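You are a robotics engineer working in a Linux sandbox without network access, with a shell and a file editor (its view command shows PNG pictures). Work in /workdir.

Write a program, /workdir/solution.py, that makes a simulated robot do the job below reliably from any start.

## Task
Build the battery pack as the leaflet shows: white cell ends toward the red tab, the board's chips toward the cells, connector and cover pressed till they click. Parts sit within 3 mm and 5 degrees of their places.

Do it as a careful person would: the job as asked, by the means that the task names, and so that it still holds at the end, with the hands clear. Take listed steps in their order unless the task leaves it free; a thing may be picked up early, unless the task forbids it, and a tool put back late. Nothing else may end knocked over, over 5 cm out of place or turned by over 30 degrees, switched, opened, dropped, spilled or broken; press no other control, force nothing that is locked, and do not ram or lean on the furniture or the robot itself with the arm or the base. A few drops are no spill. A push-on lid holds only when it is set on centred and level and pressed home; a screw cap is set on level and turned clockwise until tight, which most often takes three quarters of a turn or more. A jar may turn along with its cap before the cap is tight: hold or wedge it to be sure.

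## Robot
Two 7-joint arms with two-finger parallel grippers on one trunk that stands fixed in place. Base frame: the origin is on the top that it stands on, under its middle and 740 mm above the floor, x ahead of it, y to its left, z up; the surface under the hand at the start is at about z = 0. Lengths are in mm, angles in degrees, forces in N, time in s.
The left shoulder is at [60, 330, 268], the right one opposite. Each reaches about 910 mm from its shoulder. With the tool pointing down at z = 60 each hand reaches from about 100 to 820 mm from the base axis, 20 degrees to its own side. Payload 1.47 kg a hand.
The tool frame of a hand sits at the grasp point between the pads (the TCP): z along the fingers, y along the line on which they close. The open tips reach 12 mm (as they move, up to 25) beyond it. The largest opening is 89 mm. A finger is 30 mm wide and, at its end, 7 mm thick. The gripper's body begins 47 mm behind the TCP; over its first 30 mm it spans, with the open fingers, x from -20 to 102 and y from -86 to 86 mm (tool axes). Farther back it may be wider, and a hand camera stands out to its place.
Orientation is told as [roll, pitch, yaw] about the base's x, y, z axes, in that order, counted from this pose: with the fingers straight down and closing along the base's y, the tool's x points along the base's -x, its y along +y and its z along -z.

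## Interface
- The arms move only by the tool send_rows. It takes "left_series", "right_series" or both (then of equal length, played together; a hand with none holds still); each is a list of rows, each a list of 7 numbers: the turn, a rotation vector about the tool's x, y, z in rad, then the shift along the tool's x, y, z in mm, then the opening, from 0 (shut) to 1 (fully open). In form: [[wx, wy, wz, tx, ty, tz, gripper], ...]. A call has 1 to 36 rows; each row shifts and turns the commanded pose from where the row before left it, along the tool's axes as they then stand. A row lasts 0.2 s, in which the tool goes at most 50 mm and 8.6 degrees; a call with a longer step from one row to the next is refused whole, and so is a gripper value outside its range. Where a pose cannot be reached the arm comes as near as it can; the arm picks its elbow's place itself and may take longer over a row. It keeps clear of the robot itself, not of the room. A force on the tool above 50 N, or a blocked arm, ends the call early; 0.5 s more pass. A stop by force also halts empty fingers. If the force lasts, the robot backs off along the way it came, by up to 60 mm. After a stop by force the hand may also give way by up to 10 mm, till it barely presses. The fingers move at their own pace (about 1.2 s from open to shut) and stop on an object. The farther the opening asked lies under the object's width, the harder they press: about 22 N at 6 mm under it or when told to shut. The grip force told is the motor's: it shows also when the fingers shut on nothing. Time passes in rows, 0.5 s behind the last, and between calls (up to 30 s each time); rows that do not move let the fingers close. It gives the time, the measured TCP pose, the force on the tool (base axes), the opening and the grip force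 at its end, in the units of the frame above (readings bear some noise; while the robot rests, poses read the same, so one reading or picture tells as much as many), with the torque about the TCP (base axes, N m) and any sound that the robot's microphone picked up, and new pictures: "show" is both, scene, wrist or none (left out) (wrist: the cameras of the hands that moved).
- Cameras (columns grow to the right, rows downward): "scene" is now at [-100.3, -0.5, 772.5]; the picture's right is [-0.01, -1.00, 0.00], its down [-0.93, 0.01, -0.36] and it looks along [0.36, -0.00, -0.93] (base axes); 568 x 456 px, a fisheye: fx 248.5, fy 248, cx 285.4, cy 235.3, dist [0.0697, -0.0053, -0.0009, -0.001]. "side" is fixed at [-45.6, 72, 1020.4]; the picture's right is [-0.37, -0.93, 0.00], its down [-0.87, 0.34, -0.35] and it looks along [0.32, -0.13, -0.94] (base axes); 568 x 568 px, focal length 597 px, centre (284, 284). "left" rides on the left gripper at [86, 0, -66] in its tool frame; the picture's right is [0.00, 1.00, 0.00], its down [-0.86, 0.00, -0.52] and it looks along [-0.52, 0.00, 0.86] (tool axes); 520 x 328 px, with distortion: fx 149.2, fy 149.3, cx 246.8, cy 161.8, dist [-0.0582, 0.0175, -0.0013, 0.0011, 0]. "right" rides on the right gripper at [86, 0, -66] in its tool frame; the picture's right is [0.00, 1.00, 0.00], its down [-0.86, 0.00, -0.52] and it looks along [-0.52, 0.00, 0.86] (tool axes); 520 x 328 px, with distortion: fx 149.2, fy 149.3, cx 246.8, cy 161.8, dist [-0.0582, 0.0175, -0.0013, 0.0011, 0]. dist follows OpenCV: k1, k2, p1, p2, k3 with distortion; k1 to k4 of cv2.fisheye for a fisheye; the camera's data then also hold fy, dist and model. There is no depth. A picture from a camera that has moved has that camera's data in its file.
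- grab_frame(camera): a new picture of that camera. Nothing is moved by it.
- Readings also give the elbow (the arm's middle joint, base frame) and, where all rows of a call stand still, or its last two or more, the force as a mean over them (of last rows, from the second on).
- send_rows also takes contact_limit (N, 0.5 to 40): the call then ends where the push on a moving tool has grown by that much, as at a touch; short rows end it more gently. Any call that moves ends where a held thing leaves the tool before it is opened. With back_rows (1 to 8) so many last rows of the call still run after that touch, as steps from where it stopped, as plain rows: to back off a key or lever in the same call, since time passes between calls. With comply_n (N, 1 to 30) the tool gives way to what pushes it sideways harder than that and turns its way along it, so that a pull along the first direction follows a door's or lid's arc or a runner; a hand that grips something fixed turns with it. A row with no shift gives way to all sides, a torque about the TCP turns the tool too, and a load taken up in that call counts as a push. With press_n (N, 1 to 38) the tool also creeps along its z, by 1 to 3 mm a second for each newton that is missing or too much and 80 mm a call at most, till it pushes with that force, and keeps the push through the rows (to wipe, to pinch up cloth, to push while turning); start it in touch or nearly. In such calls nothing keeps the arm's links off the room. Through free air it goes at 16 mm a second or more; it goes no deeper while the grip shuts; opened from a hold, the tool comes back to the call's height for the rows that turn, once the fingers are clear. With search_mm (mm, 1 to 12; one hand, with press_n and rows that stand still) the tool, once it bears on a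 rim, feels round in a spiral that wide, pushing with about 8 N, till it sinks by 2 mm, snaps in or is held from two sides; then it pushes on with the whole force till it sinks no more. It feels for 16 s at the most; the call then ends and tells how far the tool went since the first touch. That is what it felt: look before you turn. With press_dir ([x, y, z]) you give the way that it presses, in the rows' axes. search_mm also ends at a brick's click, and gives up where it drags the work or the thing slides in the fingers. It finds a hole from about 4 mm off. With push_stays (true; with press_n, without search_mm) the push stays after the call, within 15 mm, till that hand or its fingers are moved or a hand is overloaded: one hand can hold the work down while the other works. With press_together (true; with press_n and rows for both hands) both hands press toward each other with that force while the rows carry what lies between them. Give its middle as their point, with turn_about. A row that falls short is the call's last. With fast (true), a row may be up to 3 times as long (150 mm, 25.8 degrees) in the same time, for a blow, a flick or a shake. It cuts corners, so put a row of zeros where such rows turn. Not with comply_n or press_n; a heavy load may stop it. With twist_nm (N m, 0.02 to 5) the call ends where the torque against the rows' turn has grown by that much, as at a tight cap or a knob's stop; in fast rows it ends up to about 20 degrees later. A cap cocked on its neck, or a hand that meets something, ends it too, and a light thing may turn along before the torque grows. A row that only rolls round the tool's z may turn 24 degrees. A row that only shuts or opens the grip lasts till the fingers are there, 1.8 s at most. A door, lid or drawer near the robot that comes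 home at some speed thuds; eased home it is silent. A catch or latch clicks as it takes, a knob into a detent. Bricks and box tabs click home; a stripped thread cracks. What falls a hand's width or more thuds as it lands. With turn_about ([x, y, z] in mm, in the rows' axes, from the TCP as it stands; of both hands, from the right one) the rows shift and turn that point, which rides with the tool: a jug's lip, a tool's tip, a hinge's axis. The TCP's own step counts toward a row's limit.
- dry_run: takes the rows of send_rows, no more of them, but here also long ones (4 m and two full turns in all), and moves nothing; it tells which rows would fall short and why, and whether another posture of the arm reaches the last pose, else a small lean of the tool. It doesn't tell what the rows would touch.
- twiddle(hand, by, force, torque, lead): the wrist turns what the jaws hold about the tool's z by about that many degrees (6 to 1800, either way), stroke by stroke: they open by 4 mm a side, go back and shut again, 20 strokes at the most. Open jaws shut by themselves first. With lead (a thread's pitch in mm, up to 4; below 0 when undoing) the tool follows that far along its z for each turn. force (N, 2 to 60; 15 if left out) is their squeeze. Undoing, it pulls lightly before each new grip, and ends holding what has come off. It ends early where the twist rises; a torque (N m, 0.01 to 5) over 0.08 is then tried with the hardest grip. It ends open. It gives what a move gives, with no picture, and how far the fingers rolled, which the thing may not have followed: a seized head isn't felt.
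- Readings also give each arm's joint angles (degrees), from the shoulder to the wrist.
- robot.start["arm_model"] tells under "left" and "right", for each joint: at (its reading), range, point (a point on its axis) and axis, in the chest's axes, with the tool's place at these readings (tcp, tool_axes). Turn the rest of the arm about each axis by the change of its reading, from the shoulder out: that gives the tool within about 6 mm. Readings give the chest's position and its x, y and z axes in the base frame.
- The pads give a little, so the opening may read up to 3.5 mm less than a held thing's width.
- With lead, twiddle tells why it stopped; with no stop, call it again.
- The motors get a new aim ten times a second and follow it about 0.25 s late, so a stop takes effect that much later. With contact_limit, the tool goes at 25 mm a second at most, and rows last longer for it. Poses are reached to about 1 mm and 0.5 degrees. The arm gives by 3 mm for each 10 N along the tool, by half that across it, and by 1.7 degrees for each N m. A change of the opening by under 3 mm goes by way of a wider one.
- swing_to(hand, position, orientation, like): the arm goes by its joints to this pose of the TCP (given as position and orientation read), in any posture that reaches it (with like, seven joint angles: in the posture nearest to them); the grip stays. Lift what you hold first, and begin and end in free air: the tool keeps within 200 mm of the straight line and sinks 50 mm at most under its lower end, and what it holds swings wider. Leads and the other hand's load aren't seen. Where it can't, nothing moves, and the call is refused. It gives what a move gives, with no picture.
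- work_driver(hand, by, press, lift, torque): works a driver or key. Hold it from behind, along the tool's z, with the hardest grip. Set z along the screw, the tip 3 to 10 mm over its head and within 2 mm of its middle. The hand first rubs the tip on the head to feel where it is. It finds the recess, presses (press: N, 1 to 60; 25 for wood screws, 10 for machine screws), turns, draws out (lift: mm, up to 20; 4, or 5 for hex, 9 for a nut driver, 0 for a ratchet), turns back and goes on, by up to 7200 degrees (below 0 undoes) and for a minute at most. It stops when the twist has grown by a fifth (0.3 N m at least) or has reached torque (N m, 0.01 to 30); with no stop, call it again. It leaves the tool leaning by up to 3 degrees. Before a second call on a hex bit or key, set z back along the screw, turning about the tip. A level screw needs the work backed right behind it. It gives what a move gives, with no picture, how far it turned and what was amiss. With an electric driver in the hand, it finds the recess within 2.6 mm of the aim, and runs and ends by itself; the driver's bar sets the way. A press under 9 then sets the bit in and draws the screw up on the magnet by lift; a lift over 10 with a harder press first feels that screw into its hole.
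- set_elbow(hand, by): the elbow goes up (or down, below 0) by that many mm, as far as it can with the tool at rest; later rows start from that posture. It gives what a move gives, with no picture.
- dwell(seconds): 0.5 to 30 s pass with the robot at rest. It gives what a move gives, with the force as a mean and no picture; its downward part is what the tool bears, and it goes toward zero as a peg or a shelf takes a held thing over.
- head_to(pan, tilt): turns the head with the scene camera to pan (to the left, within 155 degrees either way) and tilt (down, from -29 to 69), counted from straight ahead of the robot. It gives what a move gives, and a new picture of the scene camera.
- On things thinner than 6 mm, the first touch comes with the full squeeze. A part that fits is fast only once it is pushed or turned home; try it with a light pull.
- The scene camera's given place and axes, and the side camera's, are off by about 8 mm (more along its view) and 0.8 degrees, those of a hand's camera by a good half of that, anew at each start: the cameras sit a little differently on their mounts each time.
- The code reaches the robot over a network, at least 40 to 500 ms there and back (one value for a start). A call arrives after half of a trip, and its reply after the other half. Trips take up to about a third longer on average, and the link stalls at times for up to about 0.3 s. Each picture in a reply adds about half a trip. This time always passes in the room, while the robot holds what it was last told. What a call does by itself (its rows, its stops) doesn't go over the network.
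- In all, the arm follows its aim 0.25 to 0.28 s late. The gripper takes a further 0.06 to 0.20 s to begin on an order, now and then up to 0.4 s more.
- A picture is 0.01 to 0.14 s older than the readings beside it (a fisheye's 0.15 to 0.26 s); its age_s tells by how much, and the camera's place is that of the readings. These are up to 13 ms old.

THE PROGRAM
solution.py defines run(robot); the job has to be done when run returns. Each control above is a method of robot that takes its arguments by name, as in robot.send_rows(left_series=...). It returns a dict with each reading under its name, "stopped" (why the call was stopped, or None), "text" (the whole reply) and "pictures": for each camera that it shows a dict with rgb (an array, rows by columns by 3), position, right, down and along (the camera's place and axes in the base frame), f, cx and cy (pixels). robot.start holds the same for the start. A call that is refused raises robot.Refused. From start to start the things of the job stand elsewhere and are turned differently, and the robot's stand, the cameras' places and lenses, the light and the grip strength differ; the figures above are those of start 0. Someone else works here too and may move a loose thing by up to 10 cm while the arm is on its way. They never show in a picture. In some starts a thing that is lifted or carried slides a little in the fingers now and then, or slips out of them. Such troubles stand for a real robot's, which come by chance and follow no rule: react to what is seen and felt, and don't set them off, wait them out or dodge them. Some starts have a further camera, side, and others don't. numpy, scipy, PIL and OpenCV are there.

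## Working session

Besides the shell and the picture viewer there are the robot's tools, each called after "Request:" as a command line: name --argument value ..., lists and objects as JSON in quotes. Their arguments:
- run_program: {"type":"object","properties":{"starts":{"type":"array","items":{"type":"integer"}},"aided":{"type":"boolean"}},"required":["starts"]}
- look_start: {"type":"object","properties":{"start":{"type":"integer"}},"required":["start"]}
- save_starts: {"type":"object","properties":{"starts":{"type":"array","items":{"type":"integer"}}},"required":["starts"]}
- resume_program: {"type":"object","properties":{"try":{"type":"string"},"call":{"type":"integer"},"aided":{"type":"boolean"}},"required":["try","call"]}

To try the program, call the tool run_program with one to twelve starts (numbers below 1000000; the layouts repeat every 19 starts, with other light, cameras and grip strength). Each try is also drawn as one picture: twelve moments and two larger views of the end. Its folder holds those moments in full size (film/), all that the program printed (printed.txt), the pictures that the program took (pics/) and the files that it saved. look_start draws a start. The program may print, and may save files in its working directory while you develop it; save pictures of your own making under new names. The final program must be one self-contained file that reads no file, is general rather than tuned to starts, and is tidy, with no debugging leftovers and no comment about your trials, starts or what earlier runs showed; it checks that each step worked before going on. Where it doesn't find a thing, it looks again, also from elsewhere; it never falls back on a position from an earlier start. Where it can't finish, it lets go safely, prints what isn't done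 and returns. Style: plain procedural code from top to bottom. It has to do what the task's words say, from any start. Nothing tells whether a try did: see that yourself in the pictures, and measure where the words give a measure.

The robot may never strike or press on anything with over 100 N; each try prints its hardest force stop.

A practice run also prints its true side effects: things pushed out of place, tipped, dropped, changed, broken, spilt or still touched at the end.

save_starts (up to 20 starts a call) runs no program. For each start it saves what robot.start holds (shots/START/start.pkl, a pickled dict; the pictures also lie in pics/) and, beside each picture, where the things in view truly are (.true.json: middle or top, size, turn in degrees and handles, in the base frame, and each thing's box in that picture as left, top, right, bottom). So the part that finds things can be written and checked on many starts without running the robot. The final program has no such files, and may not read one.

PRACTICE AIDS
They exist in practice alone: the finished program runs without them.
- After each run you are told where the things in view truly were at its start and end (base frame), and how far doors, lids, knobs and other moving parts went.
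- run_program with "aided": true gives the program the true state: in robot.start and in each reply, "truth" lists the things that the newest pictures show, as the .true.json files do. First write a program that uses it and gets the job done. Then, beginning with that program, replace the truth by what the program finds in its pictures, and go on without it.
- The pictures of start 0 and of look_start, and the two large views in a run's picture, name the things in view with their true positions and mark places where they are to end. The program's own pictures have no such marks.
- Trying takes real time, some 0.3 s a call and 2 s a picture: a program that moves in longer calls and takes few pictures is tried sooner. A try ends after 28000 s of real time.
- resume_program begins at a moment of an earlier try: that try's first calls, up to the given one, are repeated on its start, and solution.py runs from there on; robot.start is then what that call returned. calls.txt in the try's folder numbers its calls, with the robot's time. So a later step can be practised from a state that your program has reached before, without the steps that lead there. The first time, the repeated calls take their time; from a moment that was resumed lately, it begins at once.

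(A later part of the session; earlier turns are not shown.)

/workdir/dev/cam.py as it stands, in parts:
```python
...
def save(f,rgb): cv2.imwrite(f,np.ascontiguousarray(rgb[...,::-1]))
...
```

View /workdir/tmp/c248.png

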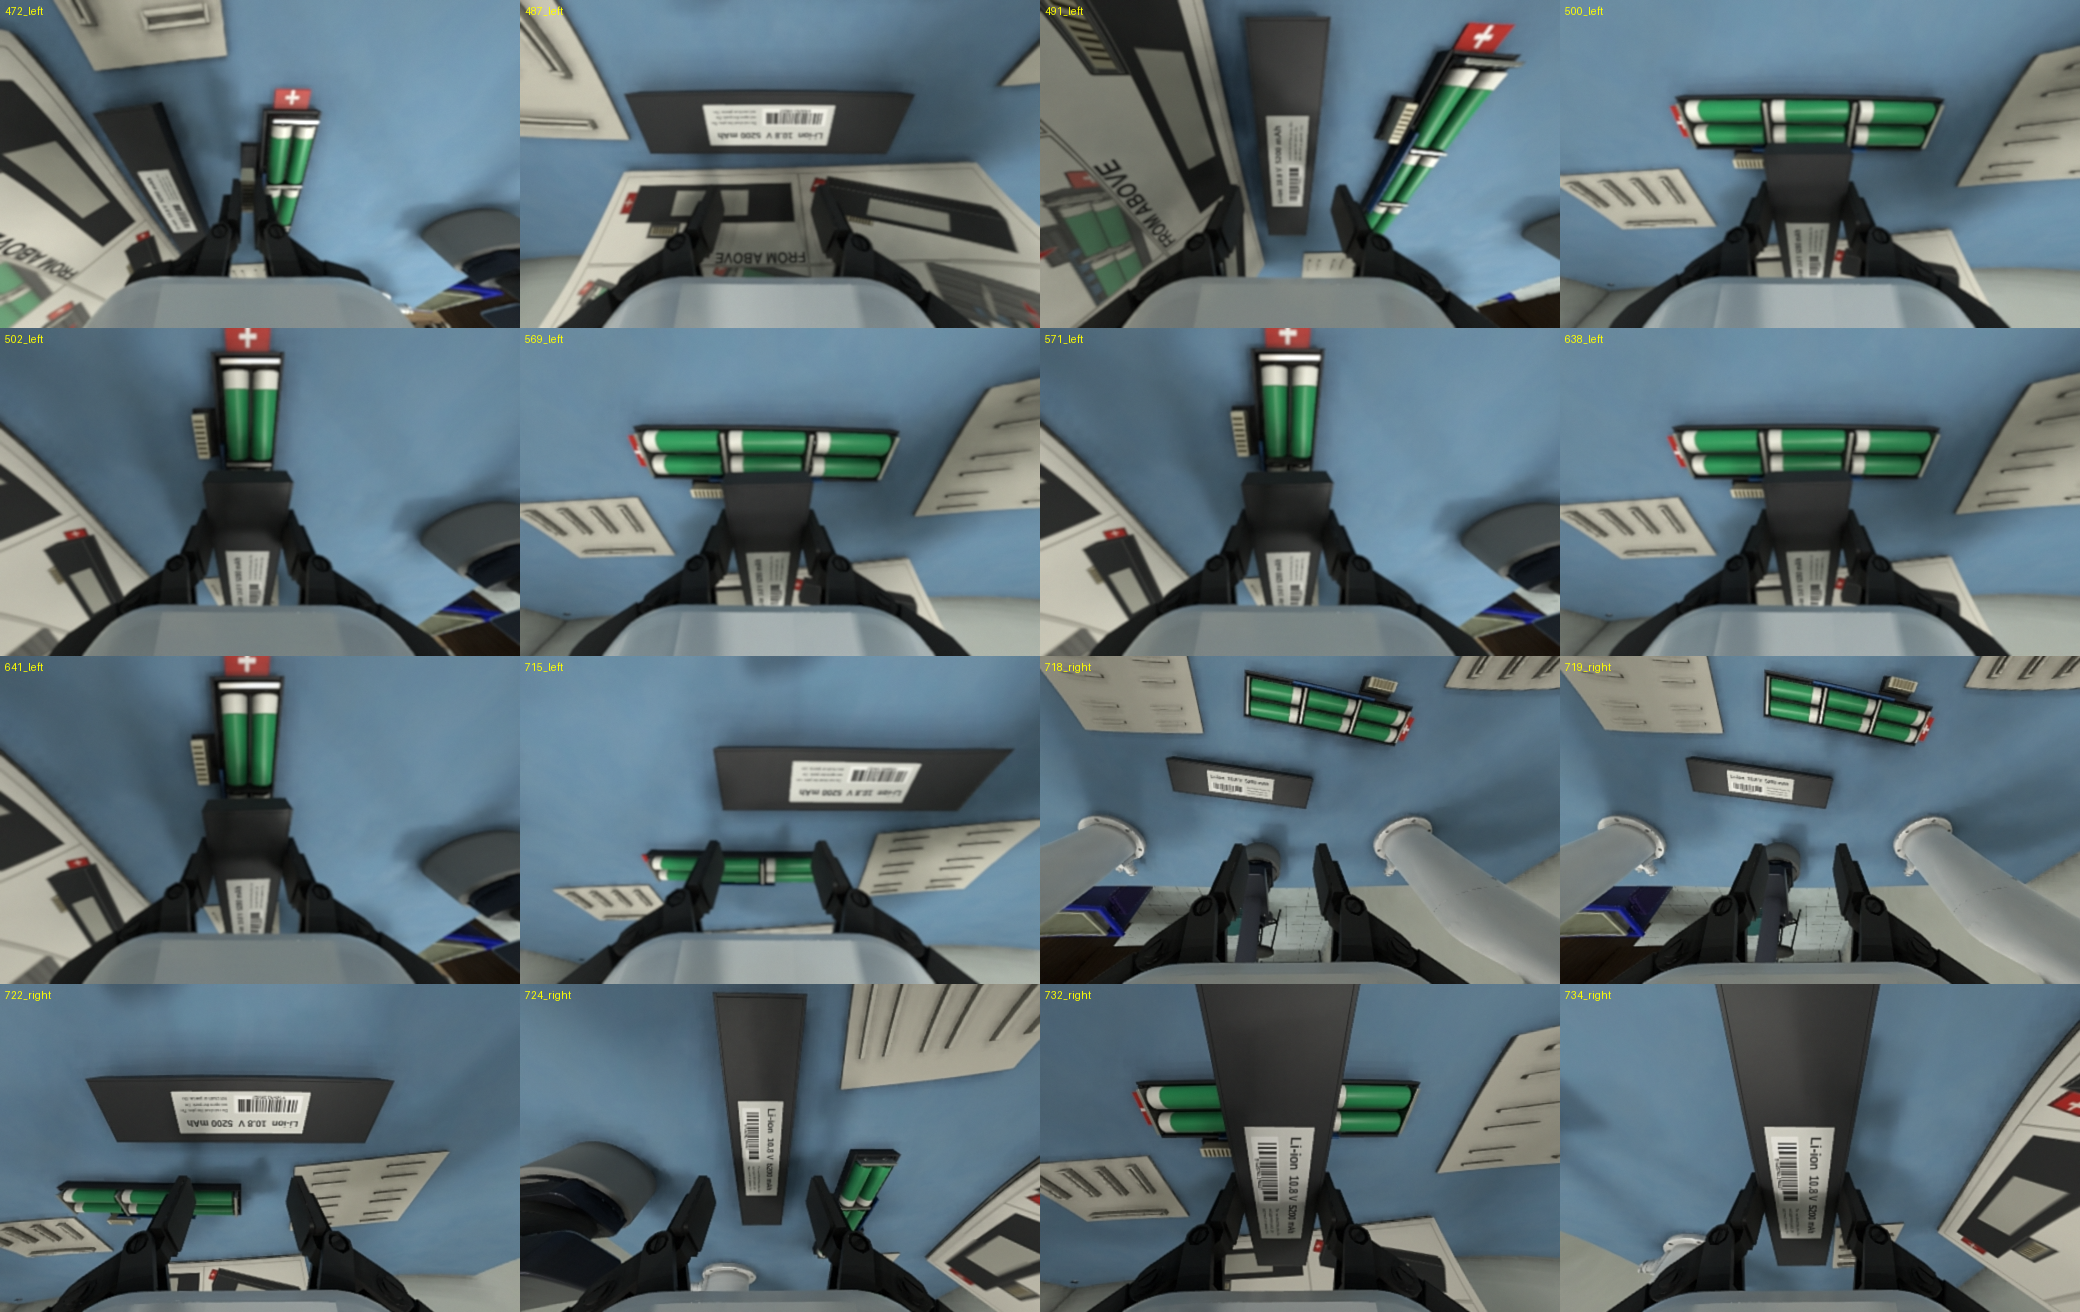

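```bash
cd /workdir; ls runs/044_start248/film; python3 - <<'E'
from PIL import Image, ImageDraw
import os
d='runs/044_start248/pics/'
names=['491_left','500_left','502_left','734_right']
W=Image.new('RGB',(1040*2,656*2))
for i,n in enumerate(names):
    im=Image.open(d+n+'.png').convert('RGB').resize((1040,656),Image.LANCZOS)
    im=im.point(lambda v:int(255*(v/255)**0.7))
    ImageDraw.Draw(im).text((5,5),n,fill=(255,255,0))
    W.paste(im,((i%2)*1040,(i//2)*656))
W.save('tmp/c248b.png')
E
ls dev dev/src; cat dev/mk.sh
```

```text
00_0s.png
01_28s.png
02_66s.png
03_115s.png
04_165s.png
05_233s.png
06_323s.png
07_444s.png
08_581s.png
09_716s.png
10_838s.png
11_938s.png
dev:
ba0.py
cam.py
chk.py
cs.py
e1.py
ed.py
ev1.py
ev2.py
ev3.py
ex1.py
ex10.py
ex11.py
ex12.py
ex13.py
ex14.py
ex15.py
ex16.py
ex2.py
ex20.py
ex21.py
ex22.py
ex23.py
ex24.py
ex25.py
ex26.py
ex27.py
ex3.py
ex4.py
ex5.py
ex6.py
ex7.py
ex8.py
ex9.py
fe.py
fe2.py
fe3.py
fe4.py
h1.py
lay.py
layouts.py
lg.py
lg2.py
lg3.py
lg4.py
lib0.py
lib1.py
lint.py
looks.py
m2.py
mk.sh
mkres.py
mock.py
mont.py
off.py
pa.py
pb.py
pc.py
pr.py
rf.py
rf2.py
rf3.py
rf4.py
rooms.py
rp.py
src
t1.py
t10.py
t11.py
t12.py
t13.py
t14.py
t15.py
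t16.py
t17.py
t18.py
t19.py
t2.py
t20.py
t21.py
t3.py
t4.py
t5.py
t6.py
t7.py
t8.py
t9.py
tk.py
tr.py
v1.py
v2.py
v3.py
v4.py
v5.py
ver.py
w1.py
z_aided.py
z_dev.py
z_res.py
z_slip.py
z_stop.py
z_truth.py

dev/src:
a_core.py
b_move.py
c_see.py
d_plan.py
e_job.py
#!/bin/bash
cd /workdir/dev; cat "$@" > ../solution.py; python3 -m pyflakes ../solution.py 2>/dev/null | grep -v redefinition | head
```

View /workdir/tmp/c248b.png

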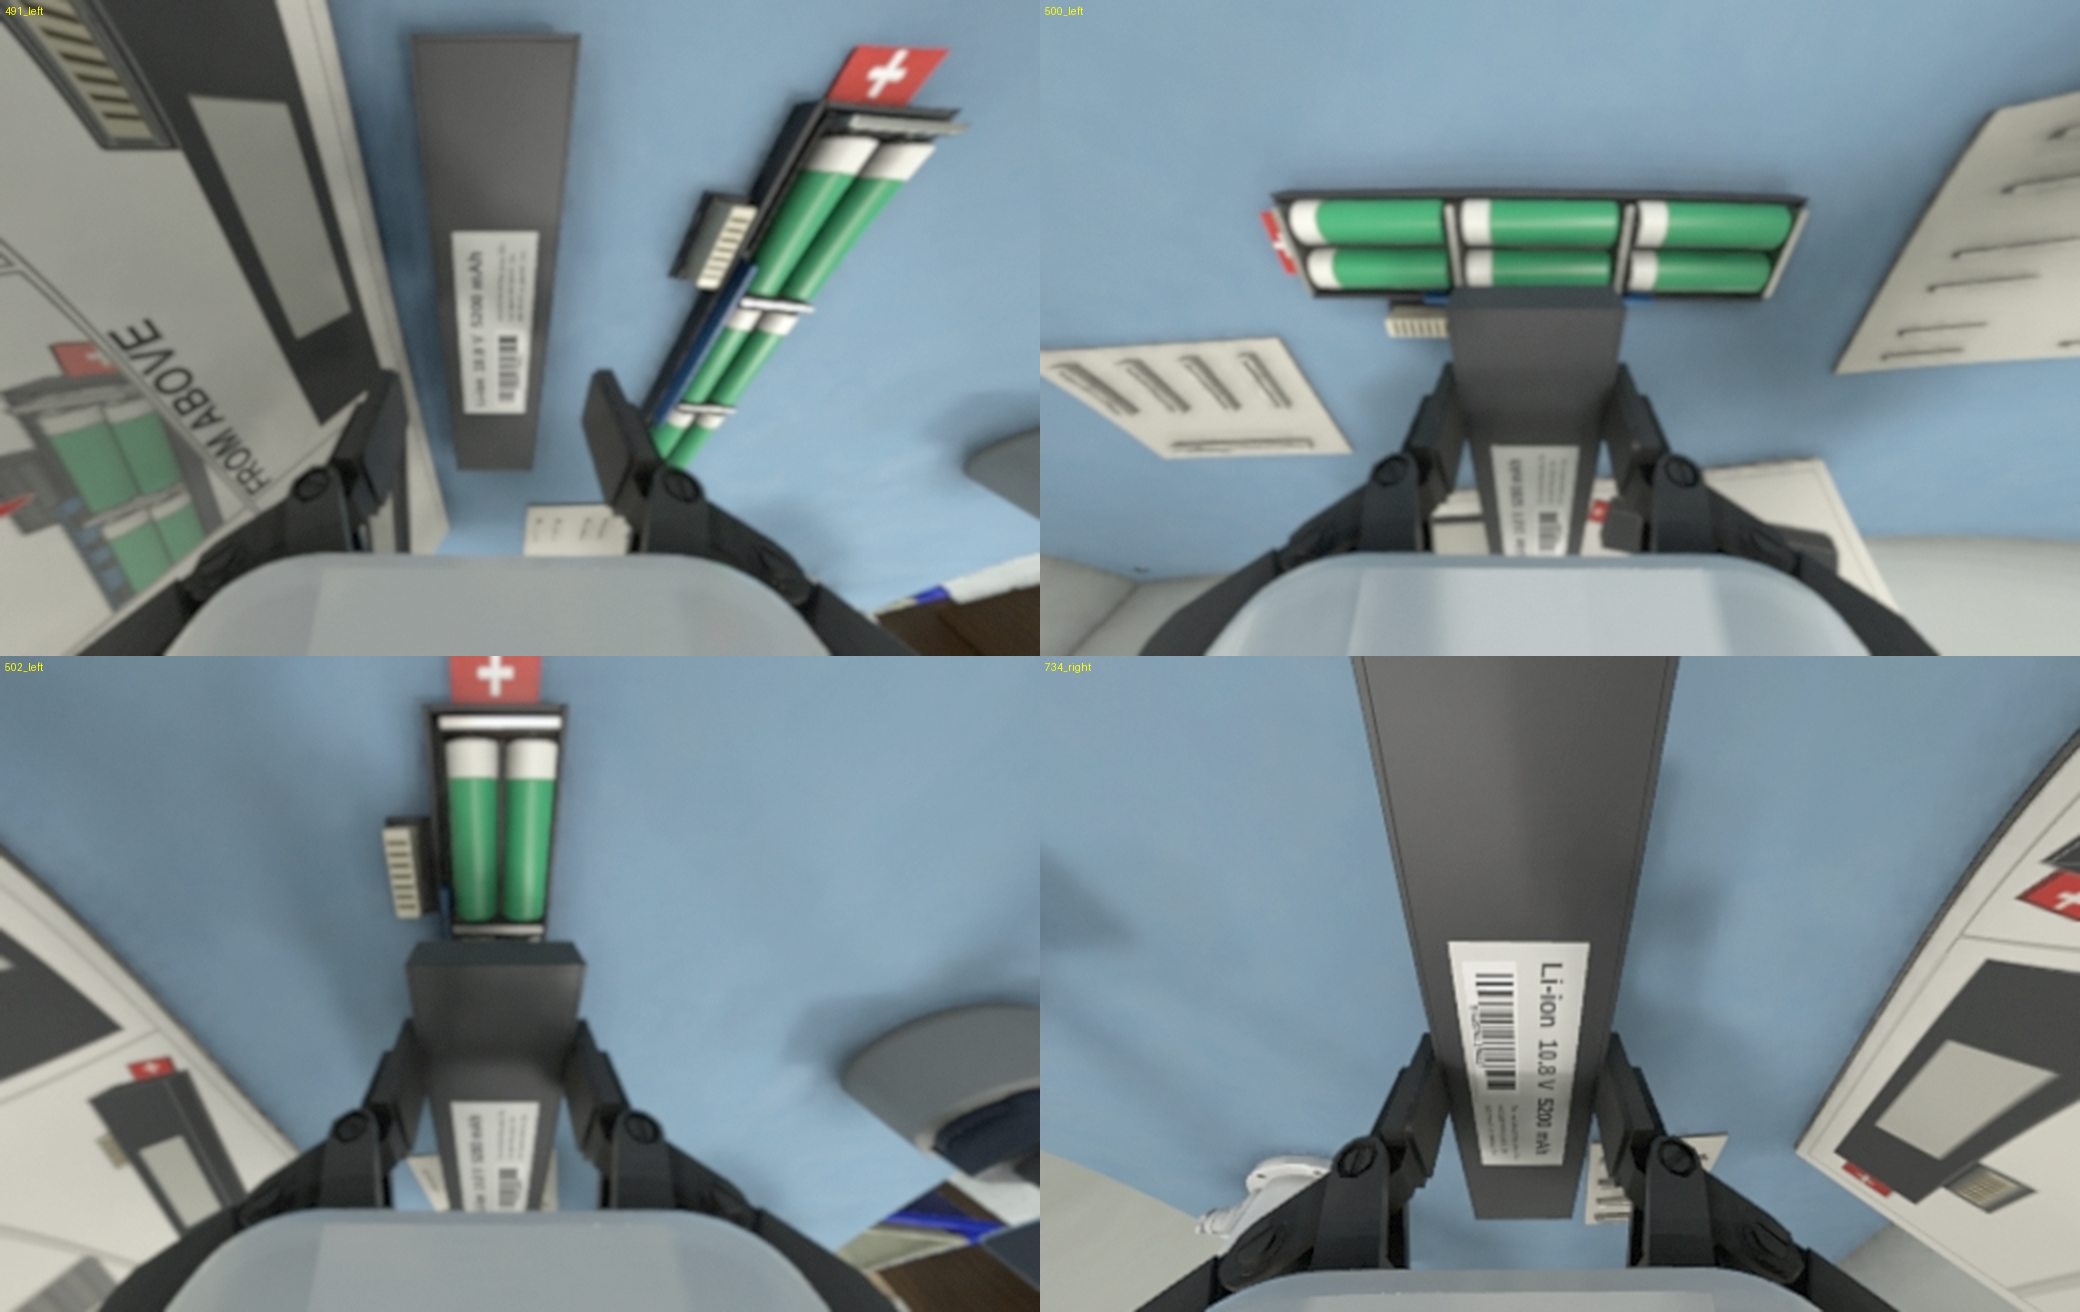

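```bash
cd /workdir; sed -n 1,620p solution.py
```

```text
"""Build the battery pack: four contact plates, the board, six cells, the connector, the cover.

Lengths are in mm and angles in degrees. A pose is a 4 x 4 matrix in the base frame.
"""
import contextlib
import itertools
import math

import cv2
import numpy as np
from scipy.ndimage import gaussian_filter1d, map_coordinates
from scipy.optimize import least_squares
from scipy.sparse.csgraph import dijkstra
from scipy.spatial import ConvexHull
from scipy.spatial.transform import Rotation

# ---------------------------------------------------------------- what is known beforehand

HANDS = ('right', 'left')
OTHER = {'left': 'right', 'right': 'left'}
SIDE = {'left': 1, 'right': -1}

# A thing's frame lies in its middle, with x along its length and z up; the leaflet's lies in its foot.
# A flat part lies on its broad side; of a stray one it is not known how it lies.
SIZE = {'leaflet': (193, 420, 0), 'shell': (234.4, 51.4, 12), 'cover': (240, 56, 19), 'holder': (170, 115, 4),
        'rack': (180, 140, 4), 'plate': (40, 3, 18), 'board': (110, 2, 18), 'cell': (65, 18, 18),
        'connector': (36, 10, 16), 'flat plate': (40, 18, 3), 'flat board': (110, 18, 2),
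        'flat connector': (36, 16, 10), 'stray plate': (40, 18, 18), 'stray board': (110, 18, 18),
        'stray connector': (36, 16, 16), 'stray cell': (65, 18, 18), 'stray cover': (240, 56, 19)}
FIXTURES = ('leaflet', 'shell', 'cover', 'holder', 'rack')
LOOSE = ('shell', 'cover', 'holder', 'rack', 'cell', 'connector')

# How things look from above: patches (colours, weight, x, y, length, breadth), and the colours and weight of a rim.
LOOKS = {
    'leaflet': ([('pale dark green red', 1, 60, 0, 120, 420), ('pale', 0.5, 6, 0, 12, 420),
                 ('table dark green', 0.7, -8, 0, 16, 420), ('table', 0.4, 30, 235, 60, 40),
                 ('table', 0.4, 30, -235, 60, 40)], ('table', 0)),
    'shell': ([('dark green navy', 1, 0, 0, 234, 51), ('red', 0.25, 126, 0, 14, 28),
               ('dark pale', 0.15, 60, 36, 41, 21)], ('table', 0.5)),
    'cover': ([('dark', 0.4, 90, 0, 60, 56), ('dark', 0.4, -90, 0, 60, 56), ('pale', 0.4, 0, 0, 100, 32),
               ('pale dark', 0.1, 0, 0, 240, 56)], ('table', 0.4)),
    'stray cover': ([('dark', 0.4, 85, 0, 55, 44), ('dark', 0.4, -85, 0, 55, 44), ('pale', 0.5, 0, 0, 100, 32),
                     ('dark', 0.1, 0, 23, 200, 6), ('dark', 0.1, 0, -23, 200, 6)], ('table', 0)),
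    'holder': ([('pale', 1, 0, 0, 170, 115), ('navy dark table', 0.25, 0, 40, 110, 8)], ('table', 0.7)),
    'rack': ([('pale green', 1, 0, 0, 180, 140)], ('table', 0.7)),
    'cell': ([('green', 1, -6, 0, 53, 15), ('pale', 0.25, 26.5, 0, 12, 15)], ('table pale dark', 0.3)),
    'connector': ([('pale dark', 1, 0, 0, 36, 10)], ('table', 1)),
    'flat connector': ([('pale dark', 1, 0, 0, 36, 16)], ('table', 1)),
    'stray connector': ([('pale', 1, 0, 0, 32, 10)], ('table dark green navy', 1)),
    'plate': ([('pale', 1, 0, 0, 40, 3)], ('table', 1)),
    'flat plate': ([('pale', 1, 0, 0, 40, 18)], ('table', 1)),
    'stray plate': ([('pale', 0.7, 0, 0, 36, 3), ('pale', 0.3, 0, 0, 40, 18)], ('table dark green navy', 1)),
    'board': ([('violet', 1, 0, 0, 110, 2)], ('other', 1)),
    'flat board': ([('violet', 1, 0, 0, 110, 18)], ('other', 1)),
    'stray board': ([('violet', 0.7, 0, 0, 106, 3), ('violet', 0.3, 0, 0, 110, 18)], ('other', 1))}

# The things against which a part that fell on them still shows.
SHOWS_ON = {'cell': ('shell', 'cover', 'holder', 'rack'), 'stray board': ('shell', 'cover', 'holder', 'rack', 'cell'),
            'stray plate': ('shell', 'cover', 'cell'), 'stray connector': ('shell', 'cover', 'cell'),
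            'stray cover': ('shell', 'holder', 'rack')}

# What looks pale on these: the cover's label, a cell's cap and the shell's tab, each with its middle and size.
PALE = {'cover': ((0, 0, 9), (110, 40, 1)), 'cell': ((26, 0, 0), (13, 18, 18)), 'shell': ((128, 0, -5), (22, 36, 2))}

# Of these only the top is looked for, this far over the middle; a standing plate's sides mirror the table.
SHOWN = {'plate': 9, 'stray cover': 9.5}

# The mix of red, green and blue that rises outward across a part's outline, and the colours beyond it.
EDGES = {'cell': ((1, -2, 1), 'table navy pale dark'), 'board': ((0, 1, -1), 'other')}

# How a part is held: the jaws' angle to its y axis, the TCP's height over its middle, the opening before and after.
GRIP = {'plate': (0, 23, 16, 8), 'board': (0, 23, 16, 8), 'cell': (90, 18, 78, 72), 'connector': (0, 25, 26, 14),
        'cover': (0, 18.5, 72, 70), 'shell': (0, 18.5, 76, 64)}

# How a part that fell is pinched with the fingers' corners: the jaws' angle to its y axis, and the place along it.
PINCH = {'plate': (90, 0), 'board': (0, 48), 'connector': (90, 0)}

# Where a part is tried, in the tool's frame, when it rides on a rim; and how far the hand may lean with it.
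NUDGES = ((0, 0), (-1.3, 0), (0, 1), (0, -1), (1.3, 0), (-1.3, 1), (-1.3, -1), (1.3, 1), (1.3, -1), (-2.6, 0), (2.6, 0),
          (0, 2), (0, -2), (-4, 0), (4, 0))
LEANS = {'plate': (0, 10, -10, 20, -20), 'board': (0, 10, -10), 'cell': (0, 15, -15, 30, -30)}

# The leaflet's steps: the part, its middle in the shell's frame (x toward the red tab) and the ways it may point.
SEATS = ([('plate', (x, -2, 6), (90, -90)) for x in (-111, -37, 37, 111)] + [('board', (0, 21.8, 6), (0,))]
         + [('cell', (x, y, 6), (0,)) for x in (-74, 0, 74) for y in (8.5, -12.5)]
         + [('connector', (60, 39.3, 5), (0, 180)), ('cover', (0, 0, 9.5), (0, 180))])

# The holder's slots, likewise.
SLOTS = [('plate', (x, -25, 11), 90) for x in (-60, -20, 20, 60)] + [('board', (0, 40, 11), 0)]

# The right arm; the left one is its mirror image. Spheres are (link, x, y, z, radius).
SHOULDER = np.array([60., -330., 268.])
UPPER_ARM, FOREARM, WRIST_OFFSET, TOOL_LENGTH = (52.5, 0, 293), (-77.5, 0, 342.5), 76, 247
JOINT_RANGE = np.array([[-165, -105, -165, 30, -165, 0, -162], [165, 108, 165, 174, 165, 168, 162]])
ARM_SPHERES = np.array(
    [(0, 0, y, 0, 55) for y in (-40, 40)] + [(0, 0, 0, z, 62) for z in (90, 180, 260)]
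    + [(1, 0, y, 0, 58) for y in (-65, 0, 65)] + [(1, -70, y, 50, 52) for y in (-65, 0, 65)]
    + [(1, -77, 0, z, 48) for z in (130, 200, 270)] + [(2, 0, y, 0, 48) for y in (-42, 0, 42)]
    + [(3, 0, 0, z, 45) for z in (-255, -200, -150)], float)
MIRROR = np.diag([1., -1., 1., 1.])
DOWN = np.diag([-1., 1., -1., 1.])
PARKED = np.array([0., -25, 0, 95, 0, 110, 0])
HOVER = 78
RANDOM = np.random.default_rng(1)

# ---------------------------------------------------------------- what is found out on the way

NOW = {}      # the robot, its last reply, the working hand, the clicks heard
AIM = {}      # for each hand, the pose last asked for
OPENING = {}  # for each hand, the opening last asked for
HELD = {}     # for each hand that holds something, the thing and its pose in the tool frame
LOST = {}     # for each kind, the thing that last got away, where it was last known
BARRED = []   # hands with postures that did not work
MOUNT = {}    # for each camera, its pose on what carries it
TINT = {}     # for each camera, the colour in which it sees the table
ROOM = {}     # the table's edges
THINGS = []   # what lies on the table, each with its kind and pose
LOAD = {}     # for the holder and the shell, the parts in it: (kind, middle, yaw)


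# ---------------------------------------------------------------- poses

def shift(x=0., y=0., z=0.):
    pose = np.eye(4)
    pose[:3, 3] = x, y, z
    return pose


def turn(axis, degrees):
    """The turn about the x, y or z axis; an array of angles gives an array of poses."""
    angle = np.radians(degrees)
    i, j = {'x': (1, 2), 'y': (2, 0), 'z': (0, 1)}[axis]
    pose = np.zeros(np.shape(angle) + (4, 4)) + np.eye(4)
    pose[..., i, i] = pose[..., j, j] = np.cos(angle)
    pose[..., j, i] = np.sin(angle)
    pose[..., i, j] = -np.sin(angle)
    return pose


def twist(vector, offset=(0, 0, 0)):
    """The pose made of a rotation vector in degrees and an offset."""
    pose = shift(*offset)
    pose[:3, :3] = Rotation.from_rotvec(vector, degrees=True).as_matrix()
    return pose


def level(x, y, z, yaw):
    return shift(x, y, z) @ turn('z', yaw)


def inverse(pose):
    return np.linalg.inv(pose)


def apply(pose, points):
    return np.asarray(points, float) @ pose[:3, :3].T + pose[:3, 3]


def heading(vector):
    return math.degrees(math.atan2(vector[1], vector[0]))


def wrap(degrees):
    return (degrees + 180) % 360 - 180


def turn_between(first, second):
    """The rotation vector in degrees, about the first pose's axes, that leads to the second."""
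    return Rotation.from_matrix(first[:3, :3].T @ second[:3, :3]).as_rotvec(degrees=True)


def apart(first, second):
    return float(np.linalg.norm(first[:3, 3] - second[:3, 3]))


def at_height(pose, z):
    return shift(z=z - pose[2, 3]) @ pose


# ---------------------------------------------------------------- the arms' geometry

def links(hand, postures):
    """The poses of upper arm, forearm, wrist and tool for an array of postures."""
    q = np.atleast_2d(postures).T
    upper = shift(*SHOULDER) @ turn('z', q[0]) @ turn('y', q[1]) @ turn('z', q[2])
    fore = upper @ shift(*UPPER_ARM) @ turn('y', q[3])
    wrist = fore @ shift(*FOREARM) @ turn('z', q[4]) @ turn('y', q[5])
    tcp = wrist @ shift(-WRIST_OFFSET, 0, TOOL_LENGTH) @ turn('z', q[6] + 180)
    frames = np.stack([upper, fore, wrist, tcp], 1)
    return MIRROR @ frames @ MIRROR if hand == 'left' else frames


def postures_for(hand, pose, rolls=None):
    """The postures that reach a pose: four for each angle of the last joint, NaN where there is none."""
    pose = shift(*-SHOULDER) @ (MIRROR @ pose @ MIRROR if hand == 'left' else pose)
    flange = pose[:3, 3] - TOOL_LENGTH * pose[:3, 2]
    if rolls is None:
        rolls = wrap(np.arange(0, 360, 6) - heading(pose[:3, :3].T @ (flange * [1, 1, 0])))
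    wrist = (pose @ turn('z', -rolls - 180))[:, :3, :3]
    centre = flange + WRIST_OFFSET * wrist[:, :, 0]
    upper, fore = np.linalg.norm(UPPER_ARM), np.linalg.norm(FOREARM)
    bent = math.atan2(UPPER_ARM[0], UPPER_ARM[2]) - math.atan2(FOREARM[0], FOREARM[2])
    found = []
    with np.errstate(invalid='ignore', divide='ignore'):
        elbow = np.degrees(np.arccos((np.sum(centre ** 2, 1) - upper ** 2 - fore ** 2) / (2 * upper * fore)) + bent)
        unbend = turn('y', -elbow)[:, :3, :3]
        local = unbend @ UPPER_ARM + FOREARM
        hinge = wrist[:, :, 1]
        radial = centre - hinge * np.sum(centre * hinge, 1)[:, None]
        length = np.linalg.norm(radial, axis=1)[:, None]
        cosine = local[:, 2:] / length
        for bend, lean in itertools.product((1, -1), (1, -1)):
            along = (cosine * radial + bend * np.sqrt(1 - cosine ** 2) * np.cross(hinge, radial)) / length
            across = (centre - local[:, 2:] * along) / local[:, :1]
            forearm = np.stack([across, np.cross(along, across), along], 2)
            a, b = forearm @ unbend, forearm.transpose(0, 2, 1) @ wrist
            q = np.degrees([np.arctan2(lean * a[:, 1, 2], lean * a[:, 0, 2]), lean * np.arccos(a[:, 2, 2]),
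                            np.arctan2(lean * a[:, 2, 1], -lean * a[:, 2, 0]), np.radians(elbow),
                            np.arctan2(-b[:, 0, 1], b[:, 1, 1]), np.arctan2(-b[:, 2, 0], b[:, 2, 2]),
                            np.radians(rolls)])
            found.append(q.T)
    return np.vstack(found)


def in_range(postures):
    return np.all((postures >= JOINT_RANGE[0]) & (postures <= JOINT_RANGE[1]), -1)


def tip_reach(opening):
    """How far the fingertips lie beyond the TCP."""
    return float(np.interp(opening, (0, 13, 27, 44, 67, 89), (24.4, 25.1, 25.2, 23.6, 19.7, 12.3)))


def hand_spheres(opening):
    """The fingers, the gripper's body and the camera as spheres (x, y, z, radius) in the tool frame."""
    tip, half = tip_reach(opening), opening / 2
    spheres = [(x, side * (half + y), tip - z, 1.5) for side in (1, -1) for x in (-13.5, -7, 0, 7, 13.5)
               for y, z in ((1.5, 1.5), (5.5, 1.5), (1.5, 6), (6, 10), (11, 22))]
    spheres += [(x, side * (half + 12), tip - 42, 10) for side in (1, -1) for x in (-7, 7)]
    spheres += [(0, side * (half / 1.5 + 36), -62, 20) for side in (1, -1)]
    spheres += [(0, y, -105, 38) for y in (-22, 22)] + [(80, y, -72, 25) for y in (-20, 20)] + [(50, 0, -100, 28)]
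    return np.array(spheres, float)


def box_spheres(size):
    """Small spheres along the edges of a box."""
    x, y, z = np.array(size) / 2
    return np.array([(a, b, c, 0.5) for a in np.linspace(-x, x, int(x / 10) + 2) for b in (-y, y) for c in (-z, z)])


def box_gap(points, pose, size):
    beyond = np.abs((points - pose[:3, 3]) @ pose[:3, :3]) - np.array(size) / 2
    return np.linalg.norm(np.maximum(beyond, 0), axis=-1) + np.minimum(beyond.max(-1), 0)


def of_kind(kind):
    return [thing for thing in THINGS if thing['kind'] == kind]


def part_of(thing):
    """A thing's kind, however it lies."""
    return thing['kind'].split()[-1]


def boxes_of(thing):
    """The boxes (pose, size) that a thing fills, with what is in it."""
    kind, pose = thing['kind'], thing['pose']
    boxes = [(pose, SIZE[kind])]
    if kind == 'leaflet':
        leaning = pose @ turn('y', 27)
        boxes = [(leaning @ shift(1, 0, 149), (2, 420, 298)), (leaning @ shift(1, 0, 200), (2, 470, 240)),
                 (pose @ shift(100, 0, 0), (186, 416, 1))]
    if kind == 'shell':
        boxes += [(pose @ shift(60, 36.2, -2.2), (41.4, 21, 7.6)), (pose @ shift(125.5, 0, -5), (17, 30, 2))]
    if kind == 'holder':
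        boxes += [(pose @ level(x, y, 5, yaw), np.add(SIZE[part], (6, 6, -12))) for part, (x, y, _), yaw in SLOTS]
    return boxes + [(pose @ level(*middle, yaw), SIZE[part]) for part, middle, yaw in LOAD.get(kind, ())]


def table_gap(points, radii, skip=()):
    """The gap between spheres and the table with all that lies on it."""
    gap = points[..., 2].copy()
    low = points[..., 2] - radii < 70
    near, least = points[low], gap[low]
    for thing in THINGS:
        if thing['kind'] != 'leaflet' and not any(thing is other for other in skip):
            for pose, size in boxes_of(thing):
                least = np.minimum(least, box_gap(near, pose, size))
    gap[low] = least
    return gap - radii


def room_gap(points, radii):
    """The gap between spheres and the walls and the leaflet, which may stand anywhere along the wall till found."""
    found = of_kind('leaflet')
    foot, half = (found[0]['pose'], SIZE['leaflet'][1] / 2) if found else (shift(ROOM['front'] - 225), 1000)
    depth, across, z = np.moveaxis(apply(inverse(foot), points), -1, 0)
    beyond = np.stack([0.454 * z - 0.891 * depth, np.abs(across) - half, z - 270], -1)
    leaflet = np.linalg.norm(np.maximum(beyond, 0), axis=-1) + np.minimum(beyond.max(-1), 0)
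    return np.minimum(leaflet, np.minimum(points[..., 1] - ROOM['right'], ROOM['front'] - points[..., 0])) - radii


def body_gap(points, radii):
    """The gap between spheres and the arms' columns, the trunk, the head's mast and the foot."""
    x, y, z = np.moveaxis(points, -1, 0)
    gaps = [np.hypot(np.hypot(x - SHOULDER[0], np.abs(y) + SHOULDER[1]), np.maximum(z - SHOULDER[2], 0)) - 72,
            np.hypot(x, y) - 32, np.hypot(x + z / 8, y) - np.interp(z, (400, 650), (25, 50)),
            np.hypot(np.maximum(np.hypot(x, y) - 50, 0), np.maximum(z - 15, 0))]
    return np.min(gaps, 0) - radii


def arm_spheres(hand, postures, opening, load=None):
    """The centres and radii of the spheres that stand for an arm, its hand and what it holds."""
    carried = hand_spheres(opening)
    if load is not None:
        edges = box_spheres(SIZE[load[0]['kind']])
        carried = np.vstack([carried, np.c_[apply(load[1], edges[:, :3]), edges[:, 3]]])
    spheres = np.vstack([ARM_SPHERES, np.c_[np.full(len(carried), 3), carried]])
    frames = links(hand, postures)[:, spheres[:, 0].astype(int)]
    return np.einsum('nkij,kj->nki', frames[..., :3, :3], spheres[:, 1:4]) + frames[..., :3, 3], spheres[:, 4]


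def posture_of(hand):
    return np.array(NOW['reply'][hand + '_joint angles'], float)


def gaps_of(hand, postures, opening, load=None, other=None, skip=()):
    """For each posture, the least gaps to the room, to the robot itself and to the table's things.

    For a load the room ends short of the table's open edges, so that nothing can fall to the floor.
    """
    points, radii = arm_spheres(hand, postures, opening, load)
    room = room_gap(points, radii).min(1)
    if load is not None:
        x, y, _ = (links(hand, postures)[:, 3] @ load[1])[:, :3, 3].T
        room = np.minimum(room, np.minimum(x - ROOM['back'], ROOM['left'] - y) - 30)
    body = body_gap(points[:, 11:], radii[11:]).min(1)
    others, sizes = arm_spheres(OTHER[hand], PARKED if other is None else other, OPENING[OTHER[hand]])
    distance = np.linalg.norm(points[:, radii > 9, None] - others[0, sizes > 9], axis=-1)
    body = np.minimum(body, (distance - radii[radii > 9, None] - sizes[sizes > 9]).min((1, 2)))
    return np.stack([room, body, table_gap(points, radii, skip).min(1)], 1)


def barred(hand, postures):
    """How often postures like these did not work."""
    return sum(np.abs(postures - posture).max(-1) < 15 for side, posture in BARRED if side == hand)


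def strain(hand, postures):
    """How awkward postures are: 0 for a plain one; more when swivelled, stretched, near a limit or barred."""
    spare = np.minimum(postures - JOINT_RANGE[0], JOINT_RANGE[1] - postures)
    tight = np.maximum((25, 25, 25, 15, 25, 25, 25) - spare, 0)
    swivel = np.abs(postures[:, 2]) + np.abs(postures[:, 4])
    straight = np.maximum(80 - postures[:, 3], 0) / 12
    return swivel / 25 + np.sum(tight ** 2, 1) / 120 + straight + 12 * barred(hand, postures)


def nearest_posture(hand, pose, like):
    postures = postures_for(hand, pose, like[6] + np.arange(-24, 25, 2.))
    postures = postures[in_range(postures)]
    return postures[np.argmin(np.linalg.norm(postures - like, axis=1))] if len(postures) else None


# ---------------------------------------------------------------- moving

class Setback(Exception):
    """A step did not work; it may be tried again."""


class Failure(Exception):
    """The job cannot be finished."""


def call(control, **arguments):
    """Use one of the robot's controls, keep its reply and count the clicks that were heard."""
    NOW['reply'] = getattr(NOW['robot'], control)(**arguments)
    heard = str(NOW['reply'].get('heard'))
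    NOW['clicks'] += heard.count('snap') + heard.count('click') - heard.count('pop')
    return NOW['reply']


def tool(hand):
    pose = shift(*NOW['reply'][hand + '_position'])
    pose[:3, :3] = Rotation.from_euler('xyz', NOW['reply'][hand + '_orientation'], degrees=True).as_matrix()
    return pose @ DOWN


def width(hand):
    return NOW['reply'][hand + '_width']


def send(hand, steps, **options):
    """Send rows of turns and shifts, with the opening last asked for."""
    gripper = min(1., (OPENING[hand] + 0.5) / 89) if OPENING[hand] else 0.
    reply = call('send_rows', **{hand + '_series': [[*map(float, step), gripper] for step in steps]}, **options)
    if reply['stopped']:
        AIM[hand] = tool(hand)
    return reply


def move(hand, pose, step=20, **options):
    """Go straight to a pose. Tells whether the move ran to its end."""
    start, vector = AIM[hand], turn_between(AIM[hand], pose)
    count = min(max(1, math.ceil(apart(start, pose) / step), math.ceil(np.linalg.norm(vector) / 6)), 36)
    offset = (pose[:3, 3] - start[:3, 3]) / count
    steps = [(*np.radians(vector / count), *offset @ (start @ twist(vector * i / count))[:3, :3]) for i in range(count)]
    whole = not send(hand, steps, **options)['stopped'] and apart(tool(hand), pose) < 6
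    AIM[hand] = pose if whole else tool(hand)
    return whole


def line_up(hand, pose):
    """Come down to a pose, making up for how far the arm lags sideways."""
    arrived = move(hand, shift(z=5) @ pose)
    if arrived:
        AIM[hand] = at_height(shift(*tool(hand)[:3, 3] - AIM[hand][:3, 3]) @ AIM[hand], AIM[hand][2, 3])
        arrived = move(hand, pose)
    check_held(hand)
    if not arrived:
        BARRED.append((hand, posture_of(hand)))
        raise Setback(f'the {hand} hand does not get down')


def set_opening(hand, opening):
    if opening != OPENING[hand]:
        OPENING[hand] = opening
        send(hand, np.zeros((1, 6)))


def rise(hand, height):
    """Go straight up, gently at first."""
    if AIM[hand][2, 3] < height - 25:
        move(hand, shift(z=12) @ AIM[hand], step=5)
    if AIM[hand][2, 3] < height - 2:
        move(hand, at_height(AIM[hand], height))


def stops_between(hand, start, goal):
    """Postures that may serve on the way: raised ones, plain ones and a scatter of others."""
    stops = [start, goal]
    for posture, height in itertools.product((start, goal), (40, 130)):
        stops.append(nearest_posture(hand, shift(z=height) @ links(hand, posture)[0, 3], posture))
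    for posture in np.linspace(start, goal, 3):
        place = links(hand, posture)[0, 3, :2, 3]
        bearing = heading((place[0] - SHOULDER[0], -SIDE[hand] * place[1] - SHOULDER[1]))
        stops += [np.array([bearing, lean, 0, 125, 0, 55 - lean, posture[6]]) for lean in (10, -15)]
    scatter = np.linspace(start, goal, 150) + RANDOM.normal((0, -10, 0, -15, 0, 0, 0), 22, (150, 7))
    return np.array([stop for stop in stops if stop is not None] + list(scatter[in_range(scatter)]))


def route(hand, goal, margin):
    """The shortest chain of postures that leads to the goal through free air, with a margin to the robot itself."""
    def gaps(postures):
        return gaps_of(hand, postures, OPENING[hand], HELD.get(hand), posture_of(OTHER[hand]))

    def clear(postures):
        away = np.abs(postures[:, None] - ends).max(-1)[..., None]
        return np.all(gaps(postures) >= np.minimum((25, margin, 14), (end_gaps - 3 + away / 4).min(1)), 1)

    ends = np.array([posture_of(hand), goal])
    end_gaps = gaps(ends)
    if end_gaps[1].min() < -3:
        return []
    stops = stops_between(hand, *ends)
    stops = stops[clear(stops)]
    poses = links(hand, stops)[:, 3]
    spans = np.abs(stops[:, None] - stops).max(-1) + 30 + 100 * (1 + poses[:, 2, 2])
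    checked = set()
    for _ in range(500):
        before = dijkstra(spans, indices=0, return_predecessors=True)[1]
        if before[1] < 0:
            break
        chain = [1]
        while chain[0]:
            chain.insert(0, before[chain[0]])
        for a, b in zip(chain, chain[1:]):
            leg = np.linspace(stops[a], stops[b], int(np.abs(stops[a] - stops[b]).max() / 4) + 3)
            if (a, b) not in checked and not np.all(clear(leg)):
                spans[a, b] = spans[b, a] = 0
                break
            checked.add((a, b))
        else:
            return stops[chain]
    return []


def swing(hand, start, goal):
    """Turn the joints evenly to a posture; in parts, and a short one straight, where one swing will not do."""
    poses = links(hand, np.linspace(start, goal, 11))[:, 3]
    path, pose = poses[:, :3, 3], poses[-1]
    stray = np.linalg.norm(path - np.linspace(path[0], path[-1], 11), axis=1).max()
    if stray < 150 and path[:, 2].min() > min(path[0, 2], path[-1, 2]) - 35:
        angles = Rotation.from_matrix((pose @ DOWN)[:3, :3]).as_euler('xyz', degrees=True)
        with contextlib.suppress(NOW['robot'].Refused):
            reply = call('swing_to', hand=hand, position=pose[:3, 3].tolist(), orientation=angles.tolist(),
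                         like=goal.tolist())
            AIM[hand] = tool(hand) if reply['stopped'] else pose
            return not reply['stopped']
    if np.abs(goal - start).max() < 16:
        return apart(AIM[hand], pose) < 45 and move(hand, pose)
    return swing(hand, start, (start + goal) / 2) and swing(hand, (start + goal) / 2, goal)


def grip_range(thing, pose):
    """The least and greatest opening on a thing that has this pose in the tool frame; a stray board may be on edge."""
    across = np.abs(pose[1, :3]) @ SIZE[thing['kind']]
    return 0.7 if thing['kind'] == 'stray board' else max(across - 6, 0.7), across + 4


def check_held(hand):
    """Make sure that what the hand should hold is still there."""
    if hand in HELD and width(hand) < grip_range(*HELD[hand])[0]:
        thing, pose = HELD.pop(hand)
        LOST[part_of(thing)] = {**thing, 'pose': tool(hand) @ pose}
        raise Setback(f'the {part_of(thing)} slipped from the hand')


def travel(hand, goal):
    """Take the arm to a posture by a way that is clear."""
    for margin in (36, 24, 10):
        chain = route(hand, goal, margin) if np.abs(posture_of(hand) - goal).max() > 1 else [goal]
        arrived = len(chain) and all(swing(hand, *leg) for leg in zip(chain, chain[1:]))
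        check_held(hand)
        if arrived:
            return
        if len(chain):
            break
    BARRED.append((hand, goal))
    raise Setback(f'the {hand} arm finds no way')


def park(hand):
    if np.abs(posture_of(hand) - PARKED)[:6].max() > 5:
        rise(hand, HOVER)
        travel(hand, np.r_[PARKED[:6], np.clip(posture_of(hand)[6], -120, 120)])


def use(hand):
    """Make this the working hand, with the other one out of its way."""
    park(OTHER[hand])
    NOW['hand'] = hand


# ---------------------------------------------------------------- pictures

def project(view, points):
    """The column and row at which points are seen."""
    x, y, z = np.moveaxis(apply(inverse(view['pose']), points), -1, 0)
    lens, radius = view['lens'], np.hypot(x, y) + 1e-9
    k = lens['dist']
    if lens['model'] == 'fisheye':
        angle = np.arctan2(radius, z)
        x, y = np.array([x, y]) * angle * np.polyval([*k[::-1], 1], angle ** 2) / radius
    else:
        x, y = np.array([x, y]) / np.maximum(z, radius / 3)
        square = x * x + y * y
        scale = np.polyval([k[4], k[1], k[0], 1], square) + 2 * (k[2] * y + k[3] * x)
        x, y = x * scale + k[3] * square, y * scale + k[2] * square
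    return np.stack([lens['f'] * x + lens['cx'], lens['fy'] * y + lens['cy']], -1)


def sample(view, image, points):
    """The values of an image at the places where points are seen."""
    pixels = project(view, points)
    return map_coordinates(image, [pixels[..., 1], pixels[..., 0]], order=1, mode='nearest')


def hidden(view, points, boxes=()):
    """Whether lines of sight miss the picture or the table, or meet the robot or one of the boxes."""
    eye, pixels = view['pose'][:3, 3], project(view, points)
    rays = (points - eye) / np.linalg.norm(points - eye, axis=-1, keepdims=True) + 1e-9
    ground = eye[:2] - rays[..., :2] * eye[2] / np.minimum(rays[..., 2:], -1e-3)
    out = np.any((pixels < 3) | (pixels > np.array(view['rgb'].shape[1::-1]) - 4), -1)
    out |= np.any((ground < (ROOM['back'], ROOM['right'])) | (ground > (ROOM['front'], ROOM['left'])), -1)
    for *centre, radius in view['spheres']:
        out |= rays @ (centre - eye) > math.sqrt(max(np.sum((centre - eye) ** 2) - radius ** 2, 0))
    for pose, size in [*view['boxes'], *boxes]:
        local, start = rays @ pose[:3, :3], (pose[:3, 3] - eye) @ pose[:3, :3]
        half = np.sign(local) * np.array(size) / 2
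        out |= np.maximum(((start - half) / local).max(-1), 0) < ((start + half) / local).min(-1)
    return out


def table_grid(xs, ys, z=0.):
    return np.stack(np.broadcast_arrays(np.array(xs)[:, None], np.array(ys), z), -1).astype(float)


def ramp(values, low, high):
    return np.clip((values - low) / (high - low), 0, 1)


def colour_layers(view):
    """For each colour, how sure it is that a pixel has it. Colours are judged against that of the table.

    Violet stands apart from the rest: it is what tells the board from the table even where it gleams.
    """
    red, green, blue = np.moveaxis(np.log(cv2.GaussianBlur(view['rgb'], (0, 0), 0.6) + 8), -1, 0)
    tints = np.array([blue - red, green - (red + blue) / 2, (red + green + blue) / 3])
    points = table_grid(range(-50, 500, 15), range(-500, 500, 15))
    points = points[~hidden(view, points)]
    if len(points) > 150:
        values = np.array([sample(view, tint, points) for tint in tints])
        TINT[view['camera']] = np.median(values[:, values[0] > np.percentile(values[0], 75) - 0.2], 1)
    blueness, greenness, light = tints - TINT[view['camera']][:, None, None]
    layers = {'green': ramp(greenness, 0.12, 0.28), 'red': ramp(-blueness, 0.7, 1.0) * ramp(-greenness, 0.1, 0.25),
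              'navy': ramp(blueness, 0.15, 0.35) * ramp(-light, 0.2, 0.5)}
    rest = np.clip(1 - sum(layers.values()), 0, 1)
    grey = rest * np.maximum(ramp(-blueness, 0.15, 0.3), ramp(-light, 1.0, 1.3))
    layers.update(table=rest - grey, pale=grey * ramp(light, -0.6, -0.25), dark=grey * ramp(-light, 0.25, 0.6))
    violet = ramp(blueness / 2 - greenness, 0.03, 0.07)
    return {**layers, 'violet': violet, 'other': 1 - violet}


def view_of(camera, picture):
    """A picture with what is needed to measure in it: the camera's pose, what blocks its sight, the colours."""
    spheres = [(SHOULDER[0], side * SHOULDER[1], z, 70) for side in (1, -1) for z in range(0, 280, 45)]
    spheres += [(x, side * SHOULDER[1], z, radius) for side in (1, -1)
                for x, z, radius in ((-15, 20, 35), (60, 300, 90))]
    spheres += [(-z / 8, 0, z, 62 if z < 150 else 45) for z in range(0, 400, 50)]
    boxes = []
```

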